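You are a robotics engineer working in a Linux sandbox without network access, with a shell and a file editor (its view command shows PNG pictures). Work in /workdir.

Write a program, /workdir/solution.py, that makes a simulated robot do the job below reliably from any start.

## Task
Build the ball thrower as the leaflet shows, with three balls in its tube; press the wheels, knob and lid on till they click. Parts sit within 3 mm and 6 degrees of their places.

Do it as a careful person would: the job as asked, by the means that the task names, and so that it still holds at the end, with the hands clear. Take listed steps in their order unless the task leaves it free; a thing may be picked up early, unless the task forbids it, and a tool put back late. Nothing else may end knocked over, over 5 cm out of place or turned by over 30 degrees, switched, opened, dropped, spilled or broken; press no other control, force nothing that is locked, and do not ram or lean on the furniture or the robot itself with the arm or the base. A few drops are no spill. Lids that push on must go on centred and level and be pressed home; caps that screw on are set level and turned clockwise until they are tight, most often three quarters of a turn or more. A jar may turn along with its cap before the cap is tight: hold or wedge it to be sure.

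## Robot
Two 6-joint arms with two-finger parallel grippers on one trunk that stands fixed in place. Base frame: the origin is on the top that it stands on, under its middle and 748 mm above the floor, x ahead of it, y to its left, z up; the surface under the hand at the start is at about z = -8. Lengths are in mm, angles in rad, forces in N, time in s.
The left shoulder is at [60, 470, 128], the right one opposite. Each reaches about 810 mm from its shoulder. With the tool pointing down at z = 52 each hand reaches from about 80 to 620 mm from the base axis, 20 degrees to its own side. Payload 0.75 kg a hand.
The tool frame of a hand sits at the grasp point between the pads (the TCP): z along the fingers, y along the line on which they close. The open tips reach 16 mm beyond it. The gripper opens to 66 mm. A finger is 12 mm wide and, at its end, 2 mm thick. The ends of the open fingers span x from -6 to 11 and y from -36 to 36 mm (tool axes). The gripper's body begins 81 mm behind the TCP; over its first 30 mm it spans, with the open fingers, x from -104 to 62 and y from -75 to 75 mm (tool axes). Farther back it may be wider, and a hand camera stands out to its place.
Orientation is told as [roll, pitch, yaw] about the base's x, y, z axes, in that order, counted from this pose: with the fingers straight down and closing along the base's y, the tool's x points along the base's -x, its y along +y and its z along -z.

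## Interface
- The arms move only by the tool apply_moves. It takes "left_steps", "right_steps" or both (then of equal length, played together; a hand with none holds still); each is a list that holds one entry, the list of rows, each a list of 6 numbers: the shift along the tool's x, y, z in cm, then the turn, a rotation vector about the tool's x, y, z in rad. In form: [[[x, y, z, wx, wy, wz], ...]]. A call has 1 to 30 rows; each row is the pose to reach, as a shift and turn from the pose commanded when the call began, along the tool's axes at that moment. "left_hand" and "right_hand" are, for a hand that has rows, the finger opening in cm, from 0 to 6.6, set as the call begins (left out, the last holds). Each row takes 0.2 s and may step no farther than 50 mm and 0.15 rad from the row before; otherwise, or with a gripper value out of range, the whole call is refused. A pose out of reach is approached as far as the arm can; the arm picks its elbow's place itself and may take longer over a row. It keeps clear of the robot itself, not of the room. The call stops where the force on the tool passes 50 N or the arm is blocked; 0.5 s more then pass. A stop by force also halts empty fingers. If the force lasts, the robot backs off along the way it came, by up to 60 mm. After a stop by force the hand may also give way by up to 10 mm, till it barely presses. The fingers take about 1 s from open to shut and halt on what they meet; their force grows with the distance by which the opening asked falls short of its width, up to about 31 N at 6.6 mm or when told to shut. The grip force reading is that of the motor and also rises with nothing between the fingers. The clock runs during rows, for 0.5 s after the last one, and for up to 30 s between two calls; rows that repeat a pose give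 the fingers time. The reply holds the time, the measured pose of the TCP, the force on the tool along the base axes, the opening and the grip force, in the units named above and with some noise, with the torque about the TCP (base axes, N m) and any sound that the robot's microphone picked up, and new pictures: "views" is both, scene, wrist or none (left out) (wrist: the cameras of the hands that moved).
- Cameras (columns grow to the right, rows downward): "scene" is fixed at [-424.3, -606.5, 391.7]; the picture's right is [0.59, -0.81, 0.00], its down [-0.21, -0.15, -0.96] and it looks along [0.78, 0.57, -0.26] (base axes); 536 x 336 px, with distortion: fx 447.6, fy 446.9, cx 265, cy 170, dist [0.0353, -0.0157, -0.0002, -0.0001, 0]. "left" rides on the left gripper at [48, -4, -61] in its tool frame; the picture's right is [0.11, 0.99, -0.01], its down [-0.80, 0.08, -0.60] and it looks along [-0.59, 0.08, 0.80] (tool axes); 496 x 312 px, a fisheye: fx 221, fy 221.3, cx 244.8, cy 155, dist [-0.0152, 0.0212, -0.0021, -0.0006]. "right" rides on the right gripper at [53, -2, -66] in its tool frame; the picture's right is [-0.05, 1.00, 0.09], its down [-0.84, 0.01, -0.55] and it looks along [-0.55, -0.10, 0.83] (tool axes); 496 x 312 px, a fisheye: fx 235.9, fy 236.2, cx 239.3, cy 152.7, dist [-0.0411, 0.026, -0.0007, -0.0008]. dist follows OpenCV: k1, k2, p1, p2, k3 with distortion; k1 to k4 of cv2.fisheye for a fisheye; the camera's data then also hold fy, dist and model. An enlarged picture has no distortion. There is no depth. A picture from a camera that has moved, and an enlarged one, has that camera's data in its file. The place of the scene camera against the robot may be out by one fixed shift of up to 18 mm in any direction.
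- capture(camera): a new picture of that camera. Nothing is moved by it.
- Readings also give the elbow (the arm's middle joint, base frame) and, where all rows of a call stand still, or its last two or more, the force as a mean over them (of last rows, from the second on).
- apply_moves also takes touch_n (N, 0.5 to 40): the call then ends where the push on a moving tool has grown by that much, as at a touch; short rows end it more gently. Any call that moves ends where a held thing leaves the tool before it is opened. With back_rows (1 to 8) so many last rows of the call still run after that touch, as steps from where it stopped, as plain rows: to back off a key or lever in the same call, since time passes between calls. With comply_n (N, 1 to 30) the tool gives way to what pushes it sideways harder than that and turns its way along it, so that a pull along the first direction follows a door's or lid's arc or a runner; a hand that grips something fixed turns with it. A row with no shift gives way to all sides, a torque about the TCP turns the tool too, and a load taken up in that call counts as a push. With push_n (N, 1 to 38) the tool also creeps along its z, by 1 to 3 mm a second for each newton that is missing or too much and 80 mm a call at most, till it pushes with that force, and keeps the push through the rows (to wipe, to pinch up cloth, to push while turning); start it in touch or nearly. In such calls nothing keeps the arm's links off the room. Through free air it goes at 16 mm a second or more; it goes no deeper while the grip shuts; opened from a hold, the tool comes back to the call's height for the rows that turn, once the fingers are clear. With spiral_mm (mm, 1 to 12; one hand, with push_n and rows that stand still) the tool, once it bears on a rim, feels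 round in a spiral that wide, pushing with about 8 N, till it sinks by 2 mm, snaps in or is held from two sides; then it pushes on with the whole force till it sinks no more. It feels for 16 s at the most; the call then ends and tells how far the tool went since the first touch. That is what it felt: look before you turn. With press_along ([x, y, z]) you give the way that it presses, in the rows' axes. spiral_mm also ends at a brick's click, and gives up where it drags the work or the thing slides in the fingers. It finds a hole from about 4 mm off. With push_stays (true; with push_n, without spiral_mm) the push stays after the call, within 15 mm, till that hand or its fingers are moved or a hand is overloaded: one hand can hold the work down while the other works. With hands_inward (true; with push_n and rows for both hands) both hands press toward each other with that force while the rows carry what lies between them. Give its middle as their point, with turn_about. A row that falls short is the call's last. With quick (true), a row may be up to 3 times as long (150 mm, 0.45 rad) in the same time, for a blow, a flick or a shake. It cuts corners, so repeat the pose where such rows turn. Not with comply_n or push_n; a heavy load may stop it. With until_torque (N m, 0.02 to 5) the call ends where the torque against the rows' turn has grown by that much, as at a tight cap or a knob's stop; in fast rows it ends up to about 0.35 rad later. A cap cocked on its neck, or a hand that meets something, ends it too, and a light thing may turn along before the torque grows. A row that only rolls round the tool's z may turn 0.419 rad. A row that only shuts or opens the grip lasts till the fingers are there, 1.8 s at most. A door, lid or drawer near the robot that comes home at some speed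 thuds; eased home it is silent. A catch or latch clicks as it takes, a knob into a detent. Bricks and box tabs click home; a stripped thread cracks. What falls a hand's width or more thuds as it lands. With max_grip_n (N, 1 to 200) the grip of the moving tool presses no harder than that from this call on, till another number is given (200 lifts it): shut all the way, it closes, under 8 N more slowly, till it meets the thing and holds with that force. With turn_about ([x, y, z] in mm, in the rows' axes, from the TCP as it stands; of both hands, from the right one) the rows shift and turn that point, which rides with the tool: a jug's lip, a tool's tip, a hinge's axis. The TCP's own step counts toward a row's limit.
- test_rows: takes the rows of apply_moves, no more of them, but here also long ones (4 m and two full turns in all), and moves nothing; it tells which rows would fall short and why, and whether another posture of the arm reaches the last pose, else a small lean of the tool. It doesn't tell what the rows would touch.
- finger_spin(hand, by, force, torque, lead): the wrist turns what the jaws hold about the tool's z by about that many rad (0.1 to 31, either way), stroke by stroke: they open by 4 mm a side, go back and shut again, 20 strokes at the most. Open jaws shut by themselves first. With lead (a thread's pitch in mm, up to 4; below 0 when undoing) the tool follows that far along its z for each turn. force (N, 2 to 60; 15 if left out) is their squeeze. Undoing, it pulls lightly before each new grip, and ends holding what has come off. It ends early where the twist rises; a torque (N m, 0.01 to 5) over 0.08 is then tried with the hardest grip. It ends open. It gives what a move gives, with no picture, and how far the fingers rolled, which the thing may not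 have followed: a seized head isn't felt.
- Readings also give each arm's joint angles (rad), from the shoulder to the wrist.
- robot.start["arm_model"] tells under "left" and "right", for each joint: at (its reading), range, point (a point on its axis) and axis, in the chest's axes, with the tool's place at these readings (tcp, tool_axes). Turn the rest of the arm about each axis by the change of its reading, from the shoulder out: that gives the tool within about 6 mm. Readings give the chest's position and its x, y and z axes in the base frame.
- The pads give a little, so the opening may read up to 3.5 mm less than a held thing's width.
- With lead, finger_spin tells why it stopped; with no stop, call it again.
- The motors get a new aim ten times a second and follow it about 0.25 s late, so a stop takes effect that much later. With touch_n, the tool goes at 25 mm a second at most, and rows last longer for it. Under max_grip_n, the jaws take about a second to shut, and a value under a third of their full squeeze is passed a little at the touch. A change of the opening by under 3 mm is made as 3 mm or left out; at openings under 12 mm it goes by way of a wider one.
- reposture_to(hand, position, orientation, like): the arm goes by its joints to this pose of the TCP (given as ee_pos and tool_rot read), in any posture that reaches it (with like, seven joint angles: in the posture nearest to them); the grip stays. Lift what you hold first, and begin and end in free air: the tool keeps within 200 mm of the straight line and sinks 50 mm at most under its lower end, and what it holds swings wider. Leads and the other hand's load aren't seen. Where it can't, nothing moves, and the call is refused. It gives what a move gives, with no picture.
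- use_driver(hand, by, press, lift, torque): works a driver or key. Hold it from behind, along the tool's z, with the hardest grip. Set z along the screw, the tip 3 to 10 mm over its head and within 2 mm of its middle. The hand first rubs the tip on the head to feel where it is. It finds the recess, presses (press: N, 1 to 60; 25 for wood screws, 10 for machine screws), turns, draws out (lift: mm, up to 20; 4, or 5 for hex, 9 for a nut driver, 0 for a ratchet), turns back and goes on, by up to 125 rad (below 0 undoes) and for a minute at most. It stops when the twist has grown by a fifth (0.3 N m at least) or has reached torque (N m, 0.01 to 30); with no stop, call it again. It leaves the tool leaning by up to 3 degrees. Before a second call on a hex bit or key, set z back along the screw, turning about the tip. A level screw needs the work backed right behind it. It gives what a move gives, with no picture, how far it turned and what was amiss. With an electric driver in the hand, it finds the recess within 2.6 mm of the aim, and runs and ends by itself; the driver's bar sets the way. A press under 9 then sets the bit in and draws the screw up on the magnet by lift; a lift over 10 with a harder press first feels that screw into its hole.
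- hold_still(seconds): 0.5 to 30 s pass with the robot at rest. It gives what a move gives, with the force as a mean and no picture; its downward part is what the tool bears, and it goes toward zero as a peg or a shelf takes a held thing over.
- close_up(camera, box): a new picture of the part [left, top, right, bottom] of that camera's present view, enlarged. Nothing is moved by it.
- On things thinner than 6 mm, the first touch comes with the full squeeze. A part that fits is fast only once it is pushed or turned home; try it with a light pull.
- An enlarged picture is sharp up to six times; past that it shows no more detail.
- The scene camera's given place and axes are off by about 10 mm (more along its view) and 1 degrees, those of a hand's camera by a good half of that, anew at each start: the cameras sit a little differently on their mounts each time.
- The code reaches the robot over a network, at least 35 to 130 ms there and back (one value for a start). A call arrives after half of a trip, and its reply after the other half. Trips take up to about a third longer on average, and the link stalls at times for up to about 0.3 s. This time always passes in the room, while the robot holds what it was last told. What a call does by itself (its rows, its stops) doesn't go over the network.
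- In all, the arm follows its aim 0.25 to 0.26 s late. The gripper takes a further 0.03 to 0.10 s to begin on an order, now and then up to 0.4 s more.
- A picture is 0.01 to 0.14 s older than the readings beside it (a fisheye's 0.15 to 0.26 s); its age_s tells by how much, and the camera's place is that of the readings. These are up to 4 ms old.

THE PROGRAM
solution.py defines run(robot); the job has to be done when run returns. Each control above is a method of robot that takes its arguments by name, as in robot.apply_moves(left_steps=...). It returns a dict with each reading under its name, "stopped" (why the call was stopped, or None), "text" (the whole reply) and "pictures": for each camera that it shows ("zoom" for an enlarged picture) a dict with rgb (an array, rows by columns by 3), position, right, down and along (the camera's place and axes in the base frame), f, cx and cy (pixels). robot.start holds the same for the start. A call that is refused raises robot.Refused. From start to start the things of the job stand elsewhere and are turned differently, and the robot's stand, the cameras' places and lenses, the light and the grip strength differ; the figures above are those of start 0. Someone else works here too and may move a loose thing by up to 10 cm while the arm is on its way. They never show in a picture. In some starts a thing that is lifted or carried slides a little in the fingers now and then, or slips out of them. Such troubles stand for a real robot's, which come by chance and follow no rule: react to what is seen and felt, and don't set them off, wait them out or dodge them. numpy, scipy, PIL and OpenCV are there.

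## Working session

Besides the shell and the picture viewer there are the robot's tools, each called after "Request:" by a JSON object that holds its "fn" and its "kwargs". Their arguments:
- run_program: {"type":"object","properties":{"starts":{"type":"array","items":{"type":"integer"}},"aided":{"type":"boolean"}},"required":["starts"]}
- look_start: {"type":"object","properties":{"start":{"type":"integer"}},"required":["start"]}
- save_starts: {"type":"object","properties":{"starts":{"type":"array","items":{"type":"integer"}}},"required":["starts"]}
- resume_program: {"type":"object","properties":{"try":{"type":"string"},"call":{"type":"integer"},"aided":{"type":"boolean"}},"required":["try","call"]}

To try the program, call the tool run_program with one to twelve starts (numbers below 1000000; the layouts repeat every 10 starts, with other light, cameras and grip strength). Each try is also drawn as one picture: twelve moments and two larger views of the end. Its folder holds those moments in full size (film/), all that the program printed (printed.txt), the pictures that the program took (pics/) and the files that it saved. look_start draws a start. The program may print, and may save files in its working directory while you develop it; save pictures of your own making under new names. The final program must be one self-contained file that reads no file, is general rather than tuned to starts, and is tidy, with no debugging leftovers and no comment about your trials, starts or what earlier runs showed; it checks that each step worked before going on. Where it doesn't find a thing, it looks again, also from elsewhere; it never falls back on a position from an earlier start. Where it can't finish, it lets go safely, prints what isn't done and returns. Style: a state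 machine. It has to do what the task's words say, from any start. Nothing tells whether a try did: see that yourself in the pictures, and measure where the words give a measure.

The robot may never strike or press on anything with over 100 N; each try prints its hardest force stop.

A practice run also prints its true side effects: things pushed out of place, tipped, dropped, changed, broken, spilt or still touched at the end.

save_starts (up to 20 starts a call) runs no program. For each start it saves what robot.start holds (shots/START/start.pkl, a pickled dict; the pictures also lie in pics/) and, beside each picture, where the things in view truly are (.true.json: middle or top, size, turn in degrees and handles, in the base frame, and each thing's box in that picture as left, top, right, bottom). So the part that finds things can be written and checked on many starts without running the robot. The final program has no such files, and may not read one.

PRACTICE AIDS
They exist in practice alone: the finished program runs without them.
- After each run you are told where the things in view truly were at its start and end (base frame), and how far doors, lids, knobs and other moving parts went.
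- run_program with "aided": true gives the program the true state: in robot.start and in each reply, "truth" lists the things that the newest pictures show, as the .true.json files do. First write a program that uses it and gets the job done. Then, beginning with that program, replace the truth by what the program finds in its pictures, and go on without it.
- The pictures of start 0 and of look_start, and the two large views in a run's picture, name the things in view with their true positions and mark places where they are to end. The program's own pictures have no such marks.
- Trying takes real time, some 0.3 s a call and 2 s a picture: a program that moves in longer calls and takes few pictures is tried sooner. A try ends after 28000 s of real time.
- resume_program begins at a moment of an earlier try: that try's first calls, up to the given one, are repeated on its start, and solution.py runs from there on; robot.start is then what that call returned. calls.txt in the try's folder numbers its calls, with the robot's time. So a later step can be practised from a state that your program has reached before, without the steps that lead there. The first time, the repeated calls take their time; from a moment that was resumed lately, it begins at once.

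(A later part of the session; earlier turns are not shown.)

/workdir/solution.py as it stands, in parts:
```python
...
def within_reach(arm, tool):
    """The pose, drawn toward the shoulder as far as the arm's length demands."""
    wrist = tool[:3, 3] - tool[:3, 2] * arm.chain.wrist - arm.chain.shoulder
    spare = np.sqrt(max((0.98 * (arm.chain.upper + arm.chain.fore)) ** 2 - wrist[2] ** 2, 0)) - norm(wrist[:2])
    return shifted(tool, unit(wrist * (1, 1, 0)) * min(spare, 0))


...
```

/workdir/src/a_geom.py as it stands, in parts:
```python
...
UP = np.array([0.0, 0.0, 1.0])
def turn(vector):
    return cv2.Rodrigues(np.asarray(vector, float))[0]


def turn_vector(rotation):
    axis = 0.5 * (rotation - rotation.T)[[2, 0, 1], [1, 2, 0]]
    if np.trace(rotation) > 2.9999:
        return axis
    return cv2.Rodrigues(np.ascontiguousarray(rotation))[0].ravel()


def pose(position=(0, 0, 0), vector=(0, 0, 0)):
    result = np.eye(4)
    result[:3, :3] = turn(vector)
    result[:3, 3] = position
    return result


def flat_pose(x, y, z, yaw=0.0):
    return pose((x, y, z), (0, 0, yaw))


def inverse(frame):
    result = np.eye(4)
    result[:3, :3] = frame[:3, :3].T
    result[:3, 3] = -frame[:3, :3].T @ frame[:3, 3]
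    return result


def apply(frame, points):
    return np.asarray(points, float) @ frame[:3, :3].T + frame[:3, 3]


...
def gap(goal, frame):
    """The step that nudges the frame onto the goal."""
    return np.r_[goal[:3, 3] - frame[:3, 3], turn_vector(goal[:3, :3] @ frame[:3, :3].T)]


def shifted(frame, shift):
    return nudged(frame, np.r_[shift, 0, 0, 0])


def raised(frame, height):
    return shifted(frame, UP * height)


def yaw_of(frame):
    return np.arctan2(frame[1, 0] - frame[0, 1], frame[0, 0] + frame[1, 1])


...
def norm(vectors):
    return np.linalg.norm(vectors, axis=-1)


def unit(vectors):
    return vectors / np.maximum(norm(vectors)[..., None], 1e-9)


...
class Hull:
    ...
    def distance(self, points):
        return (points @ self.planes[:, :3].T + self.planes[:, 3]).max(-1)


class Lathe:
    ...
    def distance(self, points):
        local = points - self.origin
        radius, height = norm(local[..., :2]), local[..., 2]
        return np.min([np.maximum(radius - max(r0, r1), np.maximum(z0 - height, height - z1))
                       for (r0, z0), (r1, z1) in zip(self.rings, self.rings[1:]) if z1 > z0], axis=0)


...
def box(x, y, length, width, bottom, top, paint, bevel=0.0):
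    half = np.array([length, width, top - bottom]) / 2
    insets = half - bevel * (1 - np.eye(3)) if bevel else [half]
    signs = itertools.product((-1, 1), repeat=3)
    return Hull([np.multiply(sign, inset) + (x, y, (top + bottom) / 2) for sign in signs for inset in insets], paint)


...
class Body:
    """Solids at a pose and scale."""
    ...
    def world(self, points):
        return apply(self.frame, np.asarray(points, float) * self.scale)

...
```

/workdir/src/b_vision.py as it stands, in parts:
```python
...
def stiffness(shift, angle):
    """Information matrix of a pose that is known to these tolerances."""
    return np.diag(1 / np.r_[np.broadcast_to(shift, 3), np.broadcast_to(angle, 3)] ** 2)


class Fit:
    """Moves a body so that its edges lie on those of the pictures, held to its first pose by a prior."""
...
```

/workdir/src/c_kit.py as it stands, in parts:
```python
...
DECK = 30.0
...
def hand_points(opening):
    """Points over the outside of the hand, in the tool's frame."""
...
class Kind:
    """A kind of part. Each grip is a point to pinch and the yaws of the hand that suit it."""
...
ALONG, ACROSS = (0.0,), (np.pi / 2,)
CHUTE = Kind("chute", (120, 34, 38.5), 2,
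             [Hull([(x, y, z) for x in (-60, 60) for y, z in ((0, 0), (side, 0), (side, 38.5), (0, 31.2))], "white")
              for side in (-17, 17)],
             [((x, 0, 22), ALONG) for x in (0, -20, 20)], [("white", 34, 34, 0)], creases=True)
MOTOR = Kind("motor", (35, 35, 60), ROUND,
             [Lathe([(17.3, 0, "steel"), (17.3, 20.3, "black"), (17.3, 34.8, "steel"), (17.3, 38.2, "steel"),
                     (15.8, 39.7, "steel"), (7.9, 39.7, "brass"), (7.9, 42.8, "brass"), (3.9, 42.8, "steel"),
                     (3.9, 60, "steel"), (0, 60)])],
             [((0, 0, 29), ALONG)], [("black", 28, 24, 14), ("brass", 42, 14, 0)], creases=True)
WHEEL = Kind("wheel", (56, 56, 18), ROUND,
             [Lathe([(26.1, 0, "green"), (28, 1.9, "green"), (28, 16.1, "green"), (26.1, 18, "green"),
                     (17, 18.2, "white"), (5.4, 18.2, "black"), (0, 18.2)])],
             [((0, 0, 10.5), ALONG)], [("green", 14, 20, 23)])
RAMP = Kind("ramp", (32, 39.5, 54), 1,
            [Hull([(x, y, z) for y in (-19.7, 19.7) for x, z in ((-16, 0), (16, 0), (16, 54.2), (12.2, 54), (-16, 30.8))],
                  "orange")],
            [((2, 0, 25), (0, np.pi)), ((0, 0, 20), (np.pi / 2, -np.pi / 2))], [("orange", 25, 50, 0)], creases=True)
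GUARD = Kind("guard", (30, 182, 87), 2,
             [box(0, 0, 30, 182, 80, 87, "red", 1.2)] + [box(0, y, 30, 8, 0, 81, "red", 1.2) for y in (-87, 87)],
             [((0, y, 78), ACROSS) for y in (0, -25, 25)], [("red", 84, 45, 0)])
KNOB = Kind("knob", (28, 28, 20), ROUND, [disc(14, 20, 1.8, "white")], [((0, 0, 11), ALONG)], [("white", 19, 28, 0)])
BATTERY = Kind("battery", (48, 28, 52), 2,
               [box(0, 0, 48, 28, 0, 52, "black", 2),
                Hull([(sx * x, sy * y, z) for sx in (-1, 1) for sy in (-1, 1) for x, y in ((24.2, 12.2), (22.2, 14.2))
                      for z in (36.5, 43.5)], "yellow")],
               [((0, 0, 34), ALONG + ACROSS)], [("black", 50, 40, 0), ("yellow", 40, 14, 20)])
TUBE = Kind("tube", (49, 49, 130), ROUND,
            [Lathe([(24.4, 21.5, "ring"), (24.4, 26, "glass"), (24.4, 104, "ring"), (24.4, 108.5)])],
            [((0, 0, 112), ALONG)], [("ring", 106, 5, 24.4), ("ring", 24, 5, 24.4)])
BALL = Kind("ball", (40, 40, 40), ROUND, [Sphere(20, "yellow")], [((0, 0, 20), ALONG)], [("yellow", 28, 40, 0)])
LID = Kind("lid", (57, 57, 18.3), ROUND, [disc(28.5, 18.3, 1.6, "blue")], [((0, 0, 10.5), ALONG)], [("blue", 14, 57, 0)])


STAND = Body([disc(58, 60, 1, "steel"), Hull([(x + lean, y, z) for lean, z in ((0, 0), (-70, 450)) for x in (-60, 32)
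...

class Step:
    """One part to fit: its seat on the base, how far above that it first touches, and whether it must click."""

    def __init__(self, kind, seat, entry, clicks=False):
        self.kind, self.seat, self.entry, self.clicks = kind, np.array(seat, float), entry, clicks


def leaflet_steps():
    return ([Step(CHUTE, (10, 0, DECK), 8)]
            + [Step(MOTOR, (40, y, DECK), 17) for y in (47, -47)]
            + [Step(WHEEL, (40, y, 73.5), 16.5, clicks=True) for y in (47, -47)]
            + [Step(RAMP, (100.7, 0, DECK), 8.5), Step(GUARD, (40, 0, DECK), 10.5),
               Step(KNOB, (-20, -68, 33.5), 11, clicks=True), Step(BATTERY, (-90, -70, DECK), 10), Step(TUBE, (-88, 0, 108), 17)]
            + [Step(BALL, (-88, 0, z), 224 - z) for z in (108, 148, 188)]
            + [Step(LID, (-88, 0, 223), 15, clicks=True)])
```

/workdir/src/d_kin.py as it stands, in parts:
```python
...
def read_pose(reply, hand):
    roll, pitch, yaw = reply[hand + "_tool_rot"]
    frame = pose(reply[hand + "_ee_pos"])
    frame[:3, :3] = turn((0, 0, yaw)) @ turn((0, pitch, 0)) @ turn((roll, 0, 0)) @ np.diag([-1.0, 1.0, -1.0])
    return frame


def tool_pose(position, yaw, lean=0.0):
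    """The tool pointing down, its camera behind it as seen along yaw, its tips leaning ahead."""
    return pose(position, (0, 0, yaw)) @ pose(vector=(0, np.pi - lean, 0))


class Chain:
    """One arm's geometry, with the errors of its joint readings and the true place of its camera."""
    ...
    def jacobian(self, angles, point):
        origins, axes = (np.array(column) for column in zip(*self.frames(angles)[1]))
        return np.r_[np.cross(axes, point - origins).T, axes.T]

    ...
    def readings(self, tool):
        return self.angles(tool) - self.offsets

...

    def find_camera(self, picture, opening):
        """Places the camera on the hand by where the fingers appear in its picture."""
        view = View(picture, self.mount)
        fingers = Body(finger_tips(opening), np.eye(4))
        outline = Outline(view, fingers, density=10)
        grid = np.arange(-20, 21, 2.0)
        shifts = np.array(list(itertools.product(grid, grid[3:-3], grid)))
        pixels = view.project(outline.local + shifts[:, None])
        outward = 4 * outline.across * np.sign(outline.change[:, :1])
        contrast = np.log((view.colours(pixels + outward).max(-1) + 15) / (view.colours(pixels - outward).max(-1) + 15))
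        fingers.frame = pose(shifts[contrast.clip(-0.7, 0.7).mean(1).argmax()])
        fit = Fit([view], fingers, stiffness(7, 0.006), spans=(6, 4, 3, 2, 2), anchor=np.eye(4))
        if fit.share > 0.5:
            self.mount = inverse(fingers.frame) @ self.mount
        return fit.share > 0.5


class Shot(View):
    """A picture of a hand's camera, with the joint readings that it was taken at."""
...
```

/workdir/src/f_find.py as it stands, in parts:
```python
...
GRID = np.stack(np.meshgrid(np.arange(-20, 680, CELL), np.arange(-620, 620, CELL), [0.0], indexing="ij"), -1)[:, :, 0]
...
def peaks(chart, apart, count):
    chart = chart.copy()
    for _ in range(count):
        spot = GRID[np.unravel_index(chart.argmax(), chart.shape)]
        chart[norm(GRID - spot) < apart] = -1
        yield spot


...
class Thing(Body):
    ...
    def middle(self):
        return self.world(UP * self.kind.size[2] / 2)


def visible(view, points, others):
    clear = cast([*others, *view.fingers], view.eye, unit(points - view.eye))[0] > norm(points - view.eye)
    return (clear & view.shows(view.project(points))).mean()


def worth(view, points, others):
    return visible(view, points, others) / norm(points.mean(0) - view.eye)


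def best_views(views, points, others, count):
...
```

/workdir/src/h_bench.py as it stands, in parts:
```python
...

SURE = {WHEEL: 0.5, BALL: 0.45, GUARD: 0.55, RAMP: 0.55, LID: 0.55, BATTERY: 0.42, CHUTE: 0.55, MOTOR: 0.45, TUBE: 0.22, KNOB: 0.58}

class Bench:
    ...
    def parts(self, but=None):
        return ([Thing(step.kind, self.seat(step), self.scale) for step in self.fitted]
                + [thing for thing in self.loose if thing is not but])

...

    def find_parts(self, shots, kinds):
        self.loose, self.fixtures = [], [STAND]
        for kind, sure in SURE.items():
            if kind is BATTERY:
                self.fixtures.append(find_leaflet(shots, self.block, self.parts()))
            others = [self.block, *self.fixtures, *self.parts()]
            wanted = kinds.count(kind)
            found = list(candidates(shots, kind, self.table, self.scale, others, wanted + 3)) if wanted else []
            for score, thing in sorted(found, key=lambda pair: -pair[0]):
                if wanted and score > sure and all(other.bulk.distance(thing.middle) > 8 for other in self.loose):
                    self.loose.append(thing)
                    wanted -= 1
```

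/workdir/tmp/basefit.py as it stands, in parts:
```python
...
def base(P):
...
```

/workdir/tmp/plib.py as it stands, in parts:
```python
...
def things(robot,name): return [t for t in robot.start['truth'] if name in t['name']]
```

View /workdir/tmp/m.png

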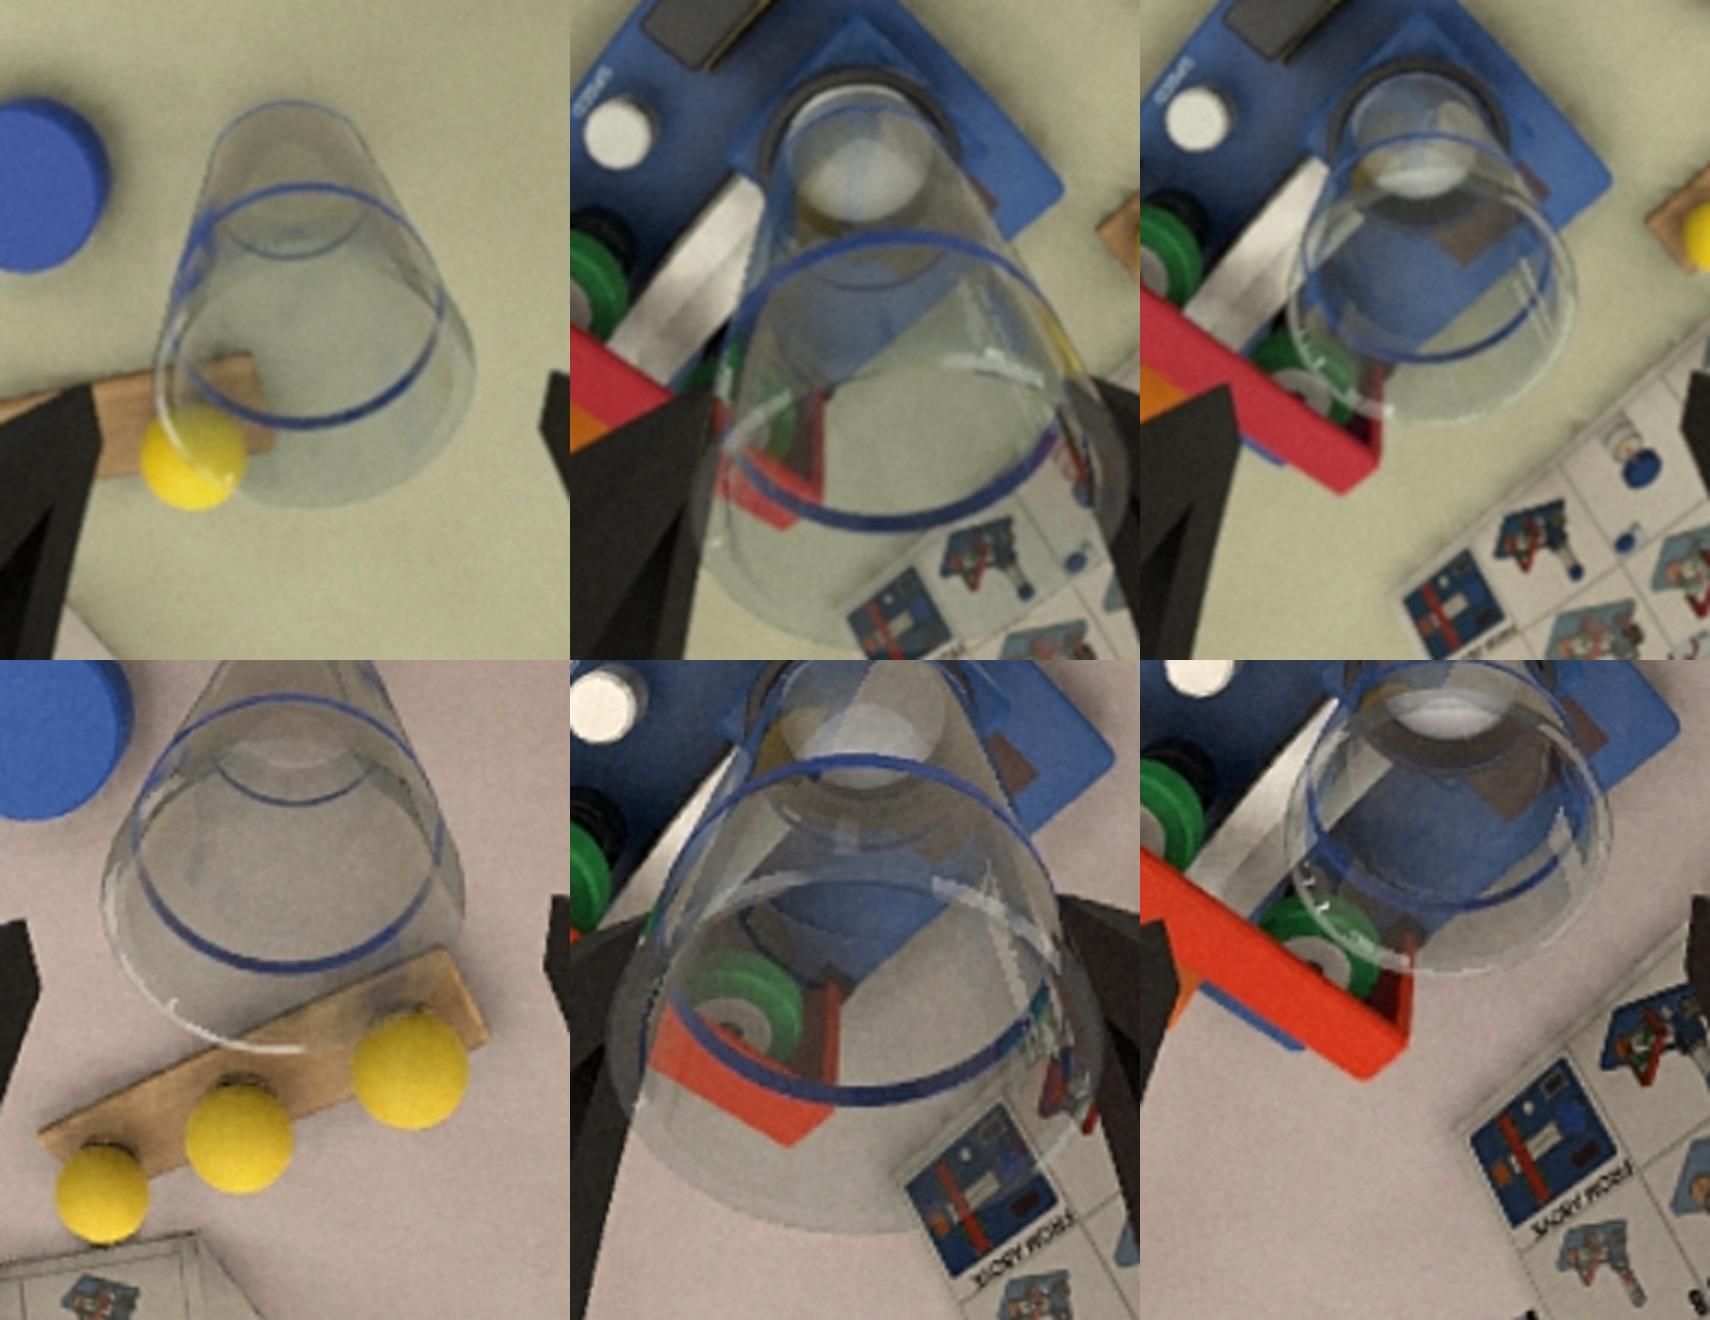

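```bash
cd /workdir && mkdir -p old && cp -r src old/src_v1 && cat > src/e_arm.py <<'E'
# ---------------------------------------------------------------- moving a soft arm

SLACK = np.array([2.8, 10.5, 5.5, 1.0, 1.5, 2.0]) / 1000
SPRING = np.array([67.0, 330.0, 240.0, 65.0, 110.0, 10.0]) * 1000
SAG = np.array([0, -0.01, 0, 0, 0, 0])
WIDE = 66.0


class Trouble(Exception):
    """A step did not work."""


class Arm:
    """Drives one arm by true poses. A joint rests short of its aim by its slack, plus a bias that is learnt on the way."""

    def __init__(self, robot, hand):
        self.robot, self.hand, self.chain = robot, hand, Chain(robot.start, hand)
        self.side, self.clicks = np.sign(self.chain.shoulder[1]), 0
        self.note(robot.start)
        self.restart()

    def note(self, reply):
        self.reply = reply
        self.read = self.chain.angles(read_pose(reply, self.hand))
        self.opening, self.load = reply[self.hand + "_grip_width"], reply[self.hand + "_force"][2]
        heard = "".join(line for line in reply.get("text", "").splitlines() if line.startswith("heard"))
        self.clicks += "snap" in heard or "click" in heard

    def restart(self):
        self.target, self.aim, self.bias, self.way = self.read, self.read, SAG.copy(), np.zeros(6)

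    @property
    def angles(self):
        return self.read + self.chain.offsets

    @property
    def tool(self):
        return self.chain.tool(self.angles)

    def play(self, aims, **options):
        for first in range(0, len(aims), 20):
            batch, origin = aims[first:first + 20], inverse(self.chain.tool(self.aim))
            steps = [origin @ self.chain.tool(aim) for aim in batch]
            rows = [np.r_[step[:3, 3] / 10, turn_vector(step[:3, :3])].tolist() for step in steps]
            self.note(self.robot.apply_moves(**{self.hand + "_steps": [rows]}, **options))
            self.aim = batch[-1]
            if self.reply["stopped"] or np.abs(self.aim - self.read).max() > 0.15:
                self.restart()
                raise Trouble(f"the {self.hand} arm fell short: {self.reply['stopped']}")

    def glide(self, targets, **options):
        """Passes through these joint readings and rests at the last."""
        aims = []
        for target in targets:
            self.way = np.where(np.abs(target - self.target) > 0.0012, np.sign(target - self.target), self.way)
            self.target = target
            aims.append(target + self.bias + self.way * SLACK)
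        self.play(aims + aims[-1:], **options)

    def move(self, *goals, stride=30.0, **options):
        """Goes through free air on straight lines."""
        starts, self.target = (self.tool,) + goals, self.read
        self.glide(np.vstack([self.chain.line(start, goal, stride) for start, goal in zip(starts, goals)]), **options)
        self.bias = self.bias + self.target - self.read

    def grip(self, opening, rows=4, **options):
        self.play([self.aim] * rows, **{self.hand + "_hand": min(opening, WIDE) / 10}, **options)

    def look(self):
        self.play([self.aim])
        return Shot(self.robot.capture(camera=self.hand)["pictures"][self.hand], self.chain, self.read, self.opening)

    def miss(self, goal, point):
        """How far a point that rides with the tool lies from its place at the goal: x, y, z and yaw."""
        return np.r_[apply(self.tool, point) - apply(goal, point), gap(self.tool, goal)[5]]

    def trim(self, goal, point, gain):
        """Lets the wrist make up for a part of the point's sideways miss."""
        slopes = self.chain.jacobian(self.angles, apply(self.tool, point))[[0, 1, 5], 3:]
        self.bias[3:] -= gain * np.clip(np.linalg.solve(slopes, self.miss(goal, point)[[0, 1, 3]]), -0.015, 0.015)

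    def sink(self, goal, *heights):
        self.glide([self.chain.readings(raised(goal, height)) for height in heights])

    def hover(self, goal, point, height):
        """Comes down to this height over the goal, so that every joint has taken up its slack for the way on."""
        self.move(raised(goal, height + 8), stride=12)
        for attempt in range(7):
            self.sink(goal, height + 8, height + 8, height + 4, height)
            miss = self.miss(goal, point)
            if norm(miss[:2]) < 0.8 + 0.1 * attempt and abs(miss[2]) < 2:
                return
            self.bias = self.bias + 0.6 * (self.target - self.read)

    def lower(self, goal, point, entry, floor):
        """Feels its way down to the floor, most gently near the entry; gives the point's height over the goal."""
        height = entry + 3
        while True:
            height = max(height - (2.5 if height > entry - 4 else 5), floor)
            self.sink(goal, height)
            above = self.miss(goal, point)[2]
            if height == floor or above - height > (2.5 if self.load > 5 else 4.5):
                return above

    def push(self, goal, point, force):
        """Aims at the goal as if a load of this force bore up on the point."""
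        angles = self.chain.angles(goal)
        self.target = angles - self.chain.offsets
        aim = self.target + self.bias + self.way * SLACK - force * self.chain.jacobian(angles, apply(goal, point))[2] / SPRING
        self.play([(self.aim + aim) / 2, aim, aim])


E
python3 - <<'E'
s=open('/workdir/src/d_kin.py').read()
s=s.replace('''    def find_camera(self''','''    def within_reach(self, tool):
        """The pose, drawn toward the shoulder as far as the arm's length demands."""
        wrist = tool[:3, 3] - tool[:3, 2] * self.wrist - self.shoulder
        spare = np.sqrt(max((0.98 * (self.upper + self.fore)) ** 2 - wrist[2] ** 2, 0)) - norm(wrist[:2])
        return shifted(tool, unit(wrist * (1, 1, 0)) * min(spare, 0))

    def line(self, start, goal, stride):
        """Joint readings along a straight line, turning the way that the joints allow."""
        first, last = self.angles(start), self.angles(goal)
        swept = sum(norm(gap(*(self.tool(first + (last - first) * (n + end) / 4) for end in (0, 1)))[3:]) for n in range(4))
        count = int(max(norm(gap(goal, start)[:3]) / stride, swept / 0.085)) + 1
        shares = np.arange(1, count + 1)[:, None] / count
        frames = np.array([self.tool(angles) for angles in first + (last - first) * shares])
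        frames[:, :3, 3] = start[:3, 3] + (goal[:3, 3] - start[:3, 3]) * shares
        return np.clip(self.readings(frames), self.low + 0.06, self.high - 0.06)

    def find_camera(self''')
open('/workdir/src/d_kin.py','w').write(s)
s=open('/workdir/src/c_kit.py').read()
s=s.replace("[((0, 0, 29), ALONG)]","[((0, 0, 31), ALONG)]")
s=s.replace('''[("blue", 14, 57, 0)])

''','''[("blue", 14, 57, 0)])
HOLDER = Kind("holder", (210, 52, 14), 2, [box(0, 0, 198, 50, 0, 8, "wood")], [], [("wood", 8, 60, 0)])
''')
a=s.index('class Step:');s=s[:a]+'''class Step:
    """One part to fit: its seat on the base, how far above it is let go, how far above that it first touches."""

    def __init__(self, kind, seat, entry, clicks=False, fall=0.0):
        self.kind, self.seat, self.entry, self.clicks, self.fall = kind, np.array(seat, float), entry, clicks, fall


def leaflet_steps():
    return ([Step(CHUTE, (10, 0, DECK), 8)]
            + [Step(MOTOR, (40, y, DECK), 17) for y in (47, -47)]
            + [Step(WHEEL, (40, y, 73.3), 16.5, clicks=True) for y in (47, -47)]
            + [Step(RAMP, (101.3, 0, DECK), 8.5), Step(GUARD, (40, 0, DECK), 10.5),
               Step(KNOB, (-20, -68, 33.5), 11, clicks=True), Step(BATTERY, (-90, -70, DECK), 10), Step(TUBE, (-88, 0, 108), 17)]
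            + [Step(BALL, (-88, 0, z), 6, fall=233 - z) for z in (108, 148, 188)]
            + [Step(LID, (-88, 0, 223), 15, clicks=True)])


'''
open('/workdir/src/c_kit.py','w').write(s)
E
cat > src/g_plan.py <<'E'
# ---------------------------------------------------------------- choosing grips and routes

PINCH = np.array([1.0, 0.0, 9.0])
TIPS = np.array([2.0, 0.0, 16.0])
LEANS = np.array([0, 0.12, 0.24, 0.36, 0.48, 0.62, -0.12, -0.24, -0.36, -0.48, -0.62])
HOPELESS = 50.0


def carried(frames, points):
    return points @ np.swapaxes(frames[..., :3, :3], -1, -2) + frames[..., None, :3, 3]


def clearance(points, obstacles):
    return np.min([obstacle.distance(points).min(-1) for obstacle in obstacles], axis=0)


class Hold:
    """A way to hold a kind of part: the tool's pose in the part's frame."""

    def __init__(self, kind, scale, point, yaw, lean):
        self.frame = tool_pose(np.multiply(point, scale), yaw, lean) @ pose(-PINCH)
        self.width = np.abs(self.frame[:3, 1]) @ kind.size * scale
        self.opening = min(self.width + 16, WIDE)
        self.cost = norm(np.array(point[:2])) / 25 + self.width / 100


def reach_costs(arm, holds, frames, obstacles):
    """For each hold and each pose of a part, how awkward it is to reach and how near the hand comes to other things."""
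    tools = frames[None] @ np.array([hold.frame for hold in holds])[:, None]
    leeway = np.minimum(arm.chain.leeway(tools), arm.chain.leeway(pose(UP * 40) @ tools))
    costs = np.where(leeway > 0.1, 5 * np.maximum(0.45 - leeway, 0) + 6 * (1 + tools[..., 2, 2]), np.inf)
    fit = np.isfinite(costs)
    if fit.any():
        hands = np.array([hand_points(hold.opening) for hold in holds])[fit.nonzero()[0]]
        room = clearance(carried(tools[fit], hands), obstacles)
        costs[fit] += np.interp(room, (-30, -2, 1, 4, 10, 25), (500, HOPELESS, 8, 2, 0.4, 0))
        costs[fit] += 0.05 * np.abs(arm.chain.angles(tools[fit])[:, 5])
    return costs


class Transfer:
    """The best way for one arm to take a thing from one pose to another, or to poses that look the same."""

    def __init__(self, arm, thing, start, goal, obstacles):
        kind, self.arm, self.thing = thing.kind, arm, thing
        holds = [Hold(kind, thing.scale, point, yaw, lean) for point, yaws in kind.grips for yaw in yaws for lean in LEANS]
        taking = reach_costs(arm, holds, start @ kind.turns, obstacles)
        leaving = reach_costs(arm, holds, goal @ kind.turns, obstacles) if np.isfinite(taking).any() else taking
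        costs = taking.min(1) + leaving.min(1) + [hold.cost for hold in holds]
        best = costs.argmin()
        self.cost, self.hold = costs[best], holds[best]
        self.start, self.goal = start @ kind.turns[taking[best].argmin()], goal @ kind.turns[leaving[best].argmin()]


def best_transfer(arms, thing, start, goal, obstacles):
    return min((Transfer(arm, thing, start, goal, obstacles) for arm in arms), key=lambda transfer: transfer.cost)


def free_places(thing, table, shoulders, obstacles):
    """Poses on the table with room for the thing, as near to all of these shoulders as may be."""
    spots = GRID + UP * (table + 5)
    room = np.min([obstacle.distance(spots) for obstacle in obstacles], axis=0) - thing.kind.size[:2].min() / 2
    chart = 1000 + 5 * np.minimum(room, 30) - np.max([norm(spots - shoulder) for shoulder in shoulders], axis=0).clip(350)
    chart *= (room > 10) & (np.abs(GRID[..., 0] - 290) < 210) & (np.abs(GRID[..., 1]) < 300)
    for spot in peaks(chart, 60, 6):
        for yaw in np.arange(0, 2 * np.pi / len(thing.kind.turns), 0.524):
            frame = flat_pose(*spot[:2], table, yaw)
            if clearance(apply(frame, thing.skin), obstacles) > 10:
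                yield frame


def route(arm, goal, points, obstacles):
    """Up, across and down, no higher than the things in the way demand."""
    start, routes, chain = arm.tool, [], arm.chain
    for height in max(start[2, 3], goal[2, 3]) + np.arange(0, 260, 20):
        corners = [chain.within_reach(raised(end, height - end[2, 3])) for end in (start, goal)]
        tools = np.array([chain.tool(read + chain.offsets) for read in chain.line(*corners, 15)])
        routes.append((clearance(carried(tools, points), obstacles).min(), corners))
        if routes[-1][0] > 25 or height > 380:
            break
    return max(routes, key=lambda pair: pair[0])[1] + [goal]


class SocketSearch:
    """Where a socket may truly lie (x, y, yaw), given the places at which the part has come down on its rim."""

    def __init__(self, kind, tool):
        lever = 0.0 if kind.round else kind.size[:2].max() / 2
        spread = np.random.default_rng(0).standard_t(4, (700, 3)).clip(-5, 5) * (1.0, 0.7, 0.004)
        self.guesses = spread @ turn(UP * yaw_of(tool @ pose(vector=(0, np.pi, 0)))).T * (1, 1, not kind.round)
        self.metric, self.odds = np.array([1, 1, lever]), np.ones(len(spread))
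        self.nearness = np.exp(-(norm((self.guesses[:, None] - self.guesses) * self.metric) / 1.1) ** 2)

    def best(self):
        return self.guesses[(self.nearness @ self.odds).argmax()]

    def rule_out(self, place):
        self.odds *= 1 - 0.85 * np.exp(-(norm((self.guesses - place) * self.metric) / 0.9) ** 4)


E
python3 - <<'E'
s=open('/workdir/src/f_find.py').read()
s=s.replace('''        return self.world(UP * self.kind.size[2] / 2)
''','''        return self.world(UP * self.kind.size[2] / 2)

    @property
    def skin(self):
        """Points over its bulk, in its own frame."""
        length, width, height = self.kind.size
        if self.kind.round:
            rim = [apply(frame, (length / 2, 0, 0))[:2] for frame in self.kind.turns[::3]]
        else:
            rim = itertools.product(*(np.linspace(-side / 2, side / 2, int(side / 25) + 2) for side in (length, width)))
        return np.array([(x, y, z) for x, y in rim for z in (0, height)]) * self.scale
''')
open('/workdir/src/f_find.py','w').write(s)
s=open('/workdir/src/h_bench.py').read()
s=s.replace('''SURE = {WHEEL: 0.5, BALL: 0.45, GUARD: 0.55, RAMP: 0.55, LID: 0.55, BATTERY: 0.42, CHUTE: 0.55, MOTOR: 0.45, TUBE: 0.22, KNOB: 0.58}''',
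'''SURE = {WHEEL: 0.5, BALL: 0.45, GUARD: 0.55, RAMP: 0.55, LID: 0.55, HOLDER: 0.4,
        BATTERY: 0.42, CHUTE: 0.55, MOTOR: 0.45, TUBE: 0.22, KNOB: 0.58}''')
s=s.replace('''    def find_parts(self''','''    def sight(self, shot, reach=0.0):
        """The base as this shot shows it, or None; the bench follows where it has slid to."""
        seen = Body(self.base.solids, self.base.frame, self.scale)
        fit = Fit([shot], seen, stiffness((5, 5, 2), (0.008, 0.008, 0.03)), self.parts(), (10, 5, 3, 2))
        if fit.share < 0.5 or fit.count < 40:
            return None
        self.base.frame = flat_pose(*seen.frame[:2, 3], self.table, yaw_of(seen.frame))
        return seen

    def find_parts(self''')
open('/workdir/src/h_bench.py','w').write(s)
E
```

```text
(no output)
```

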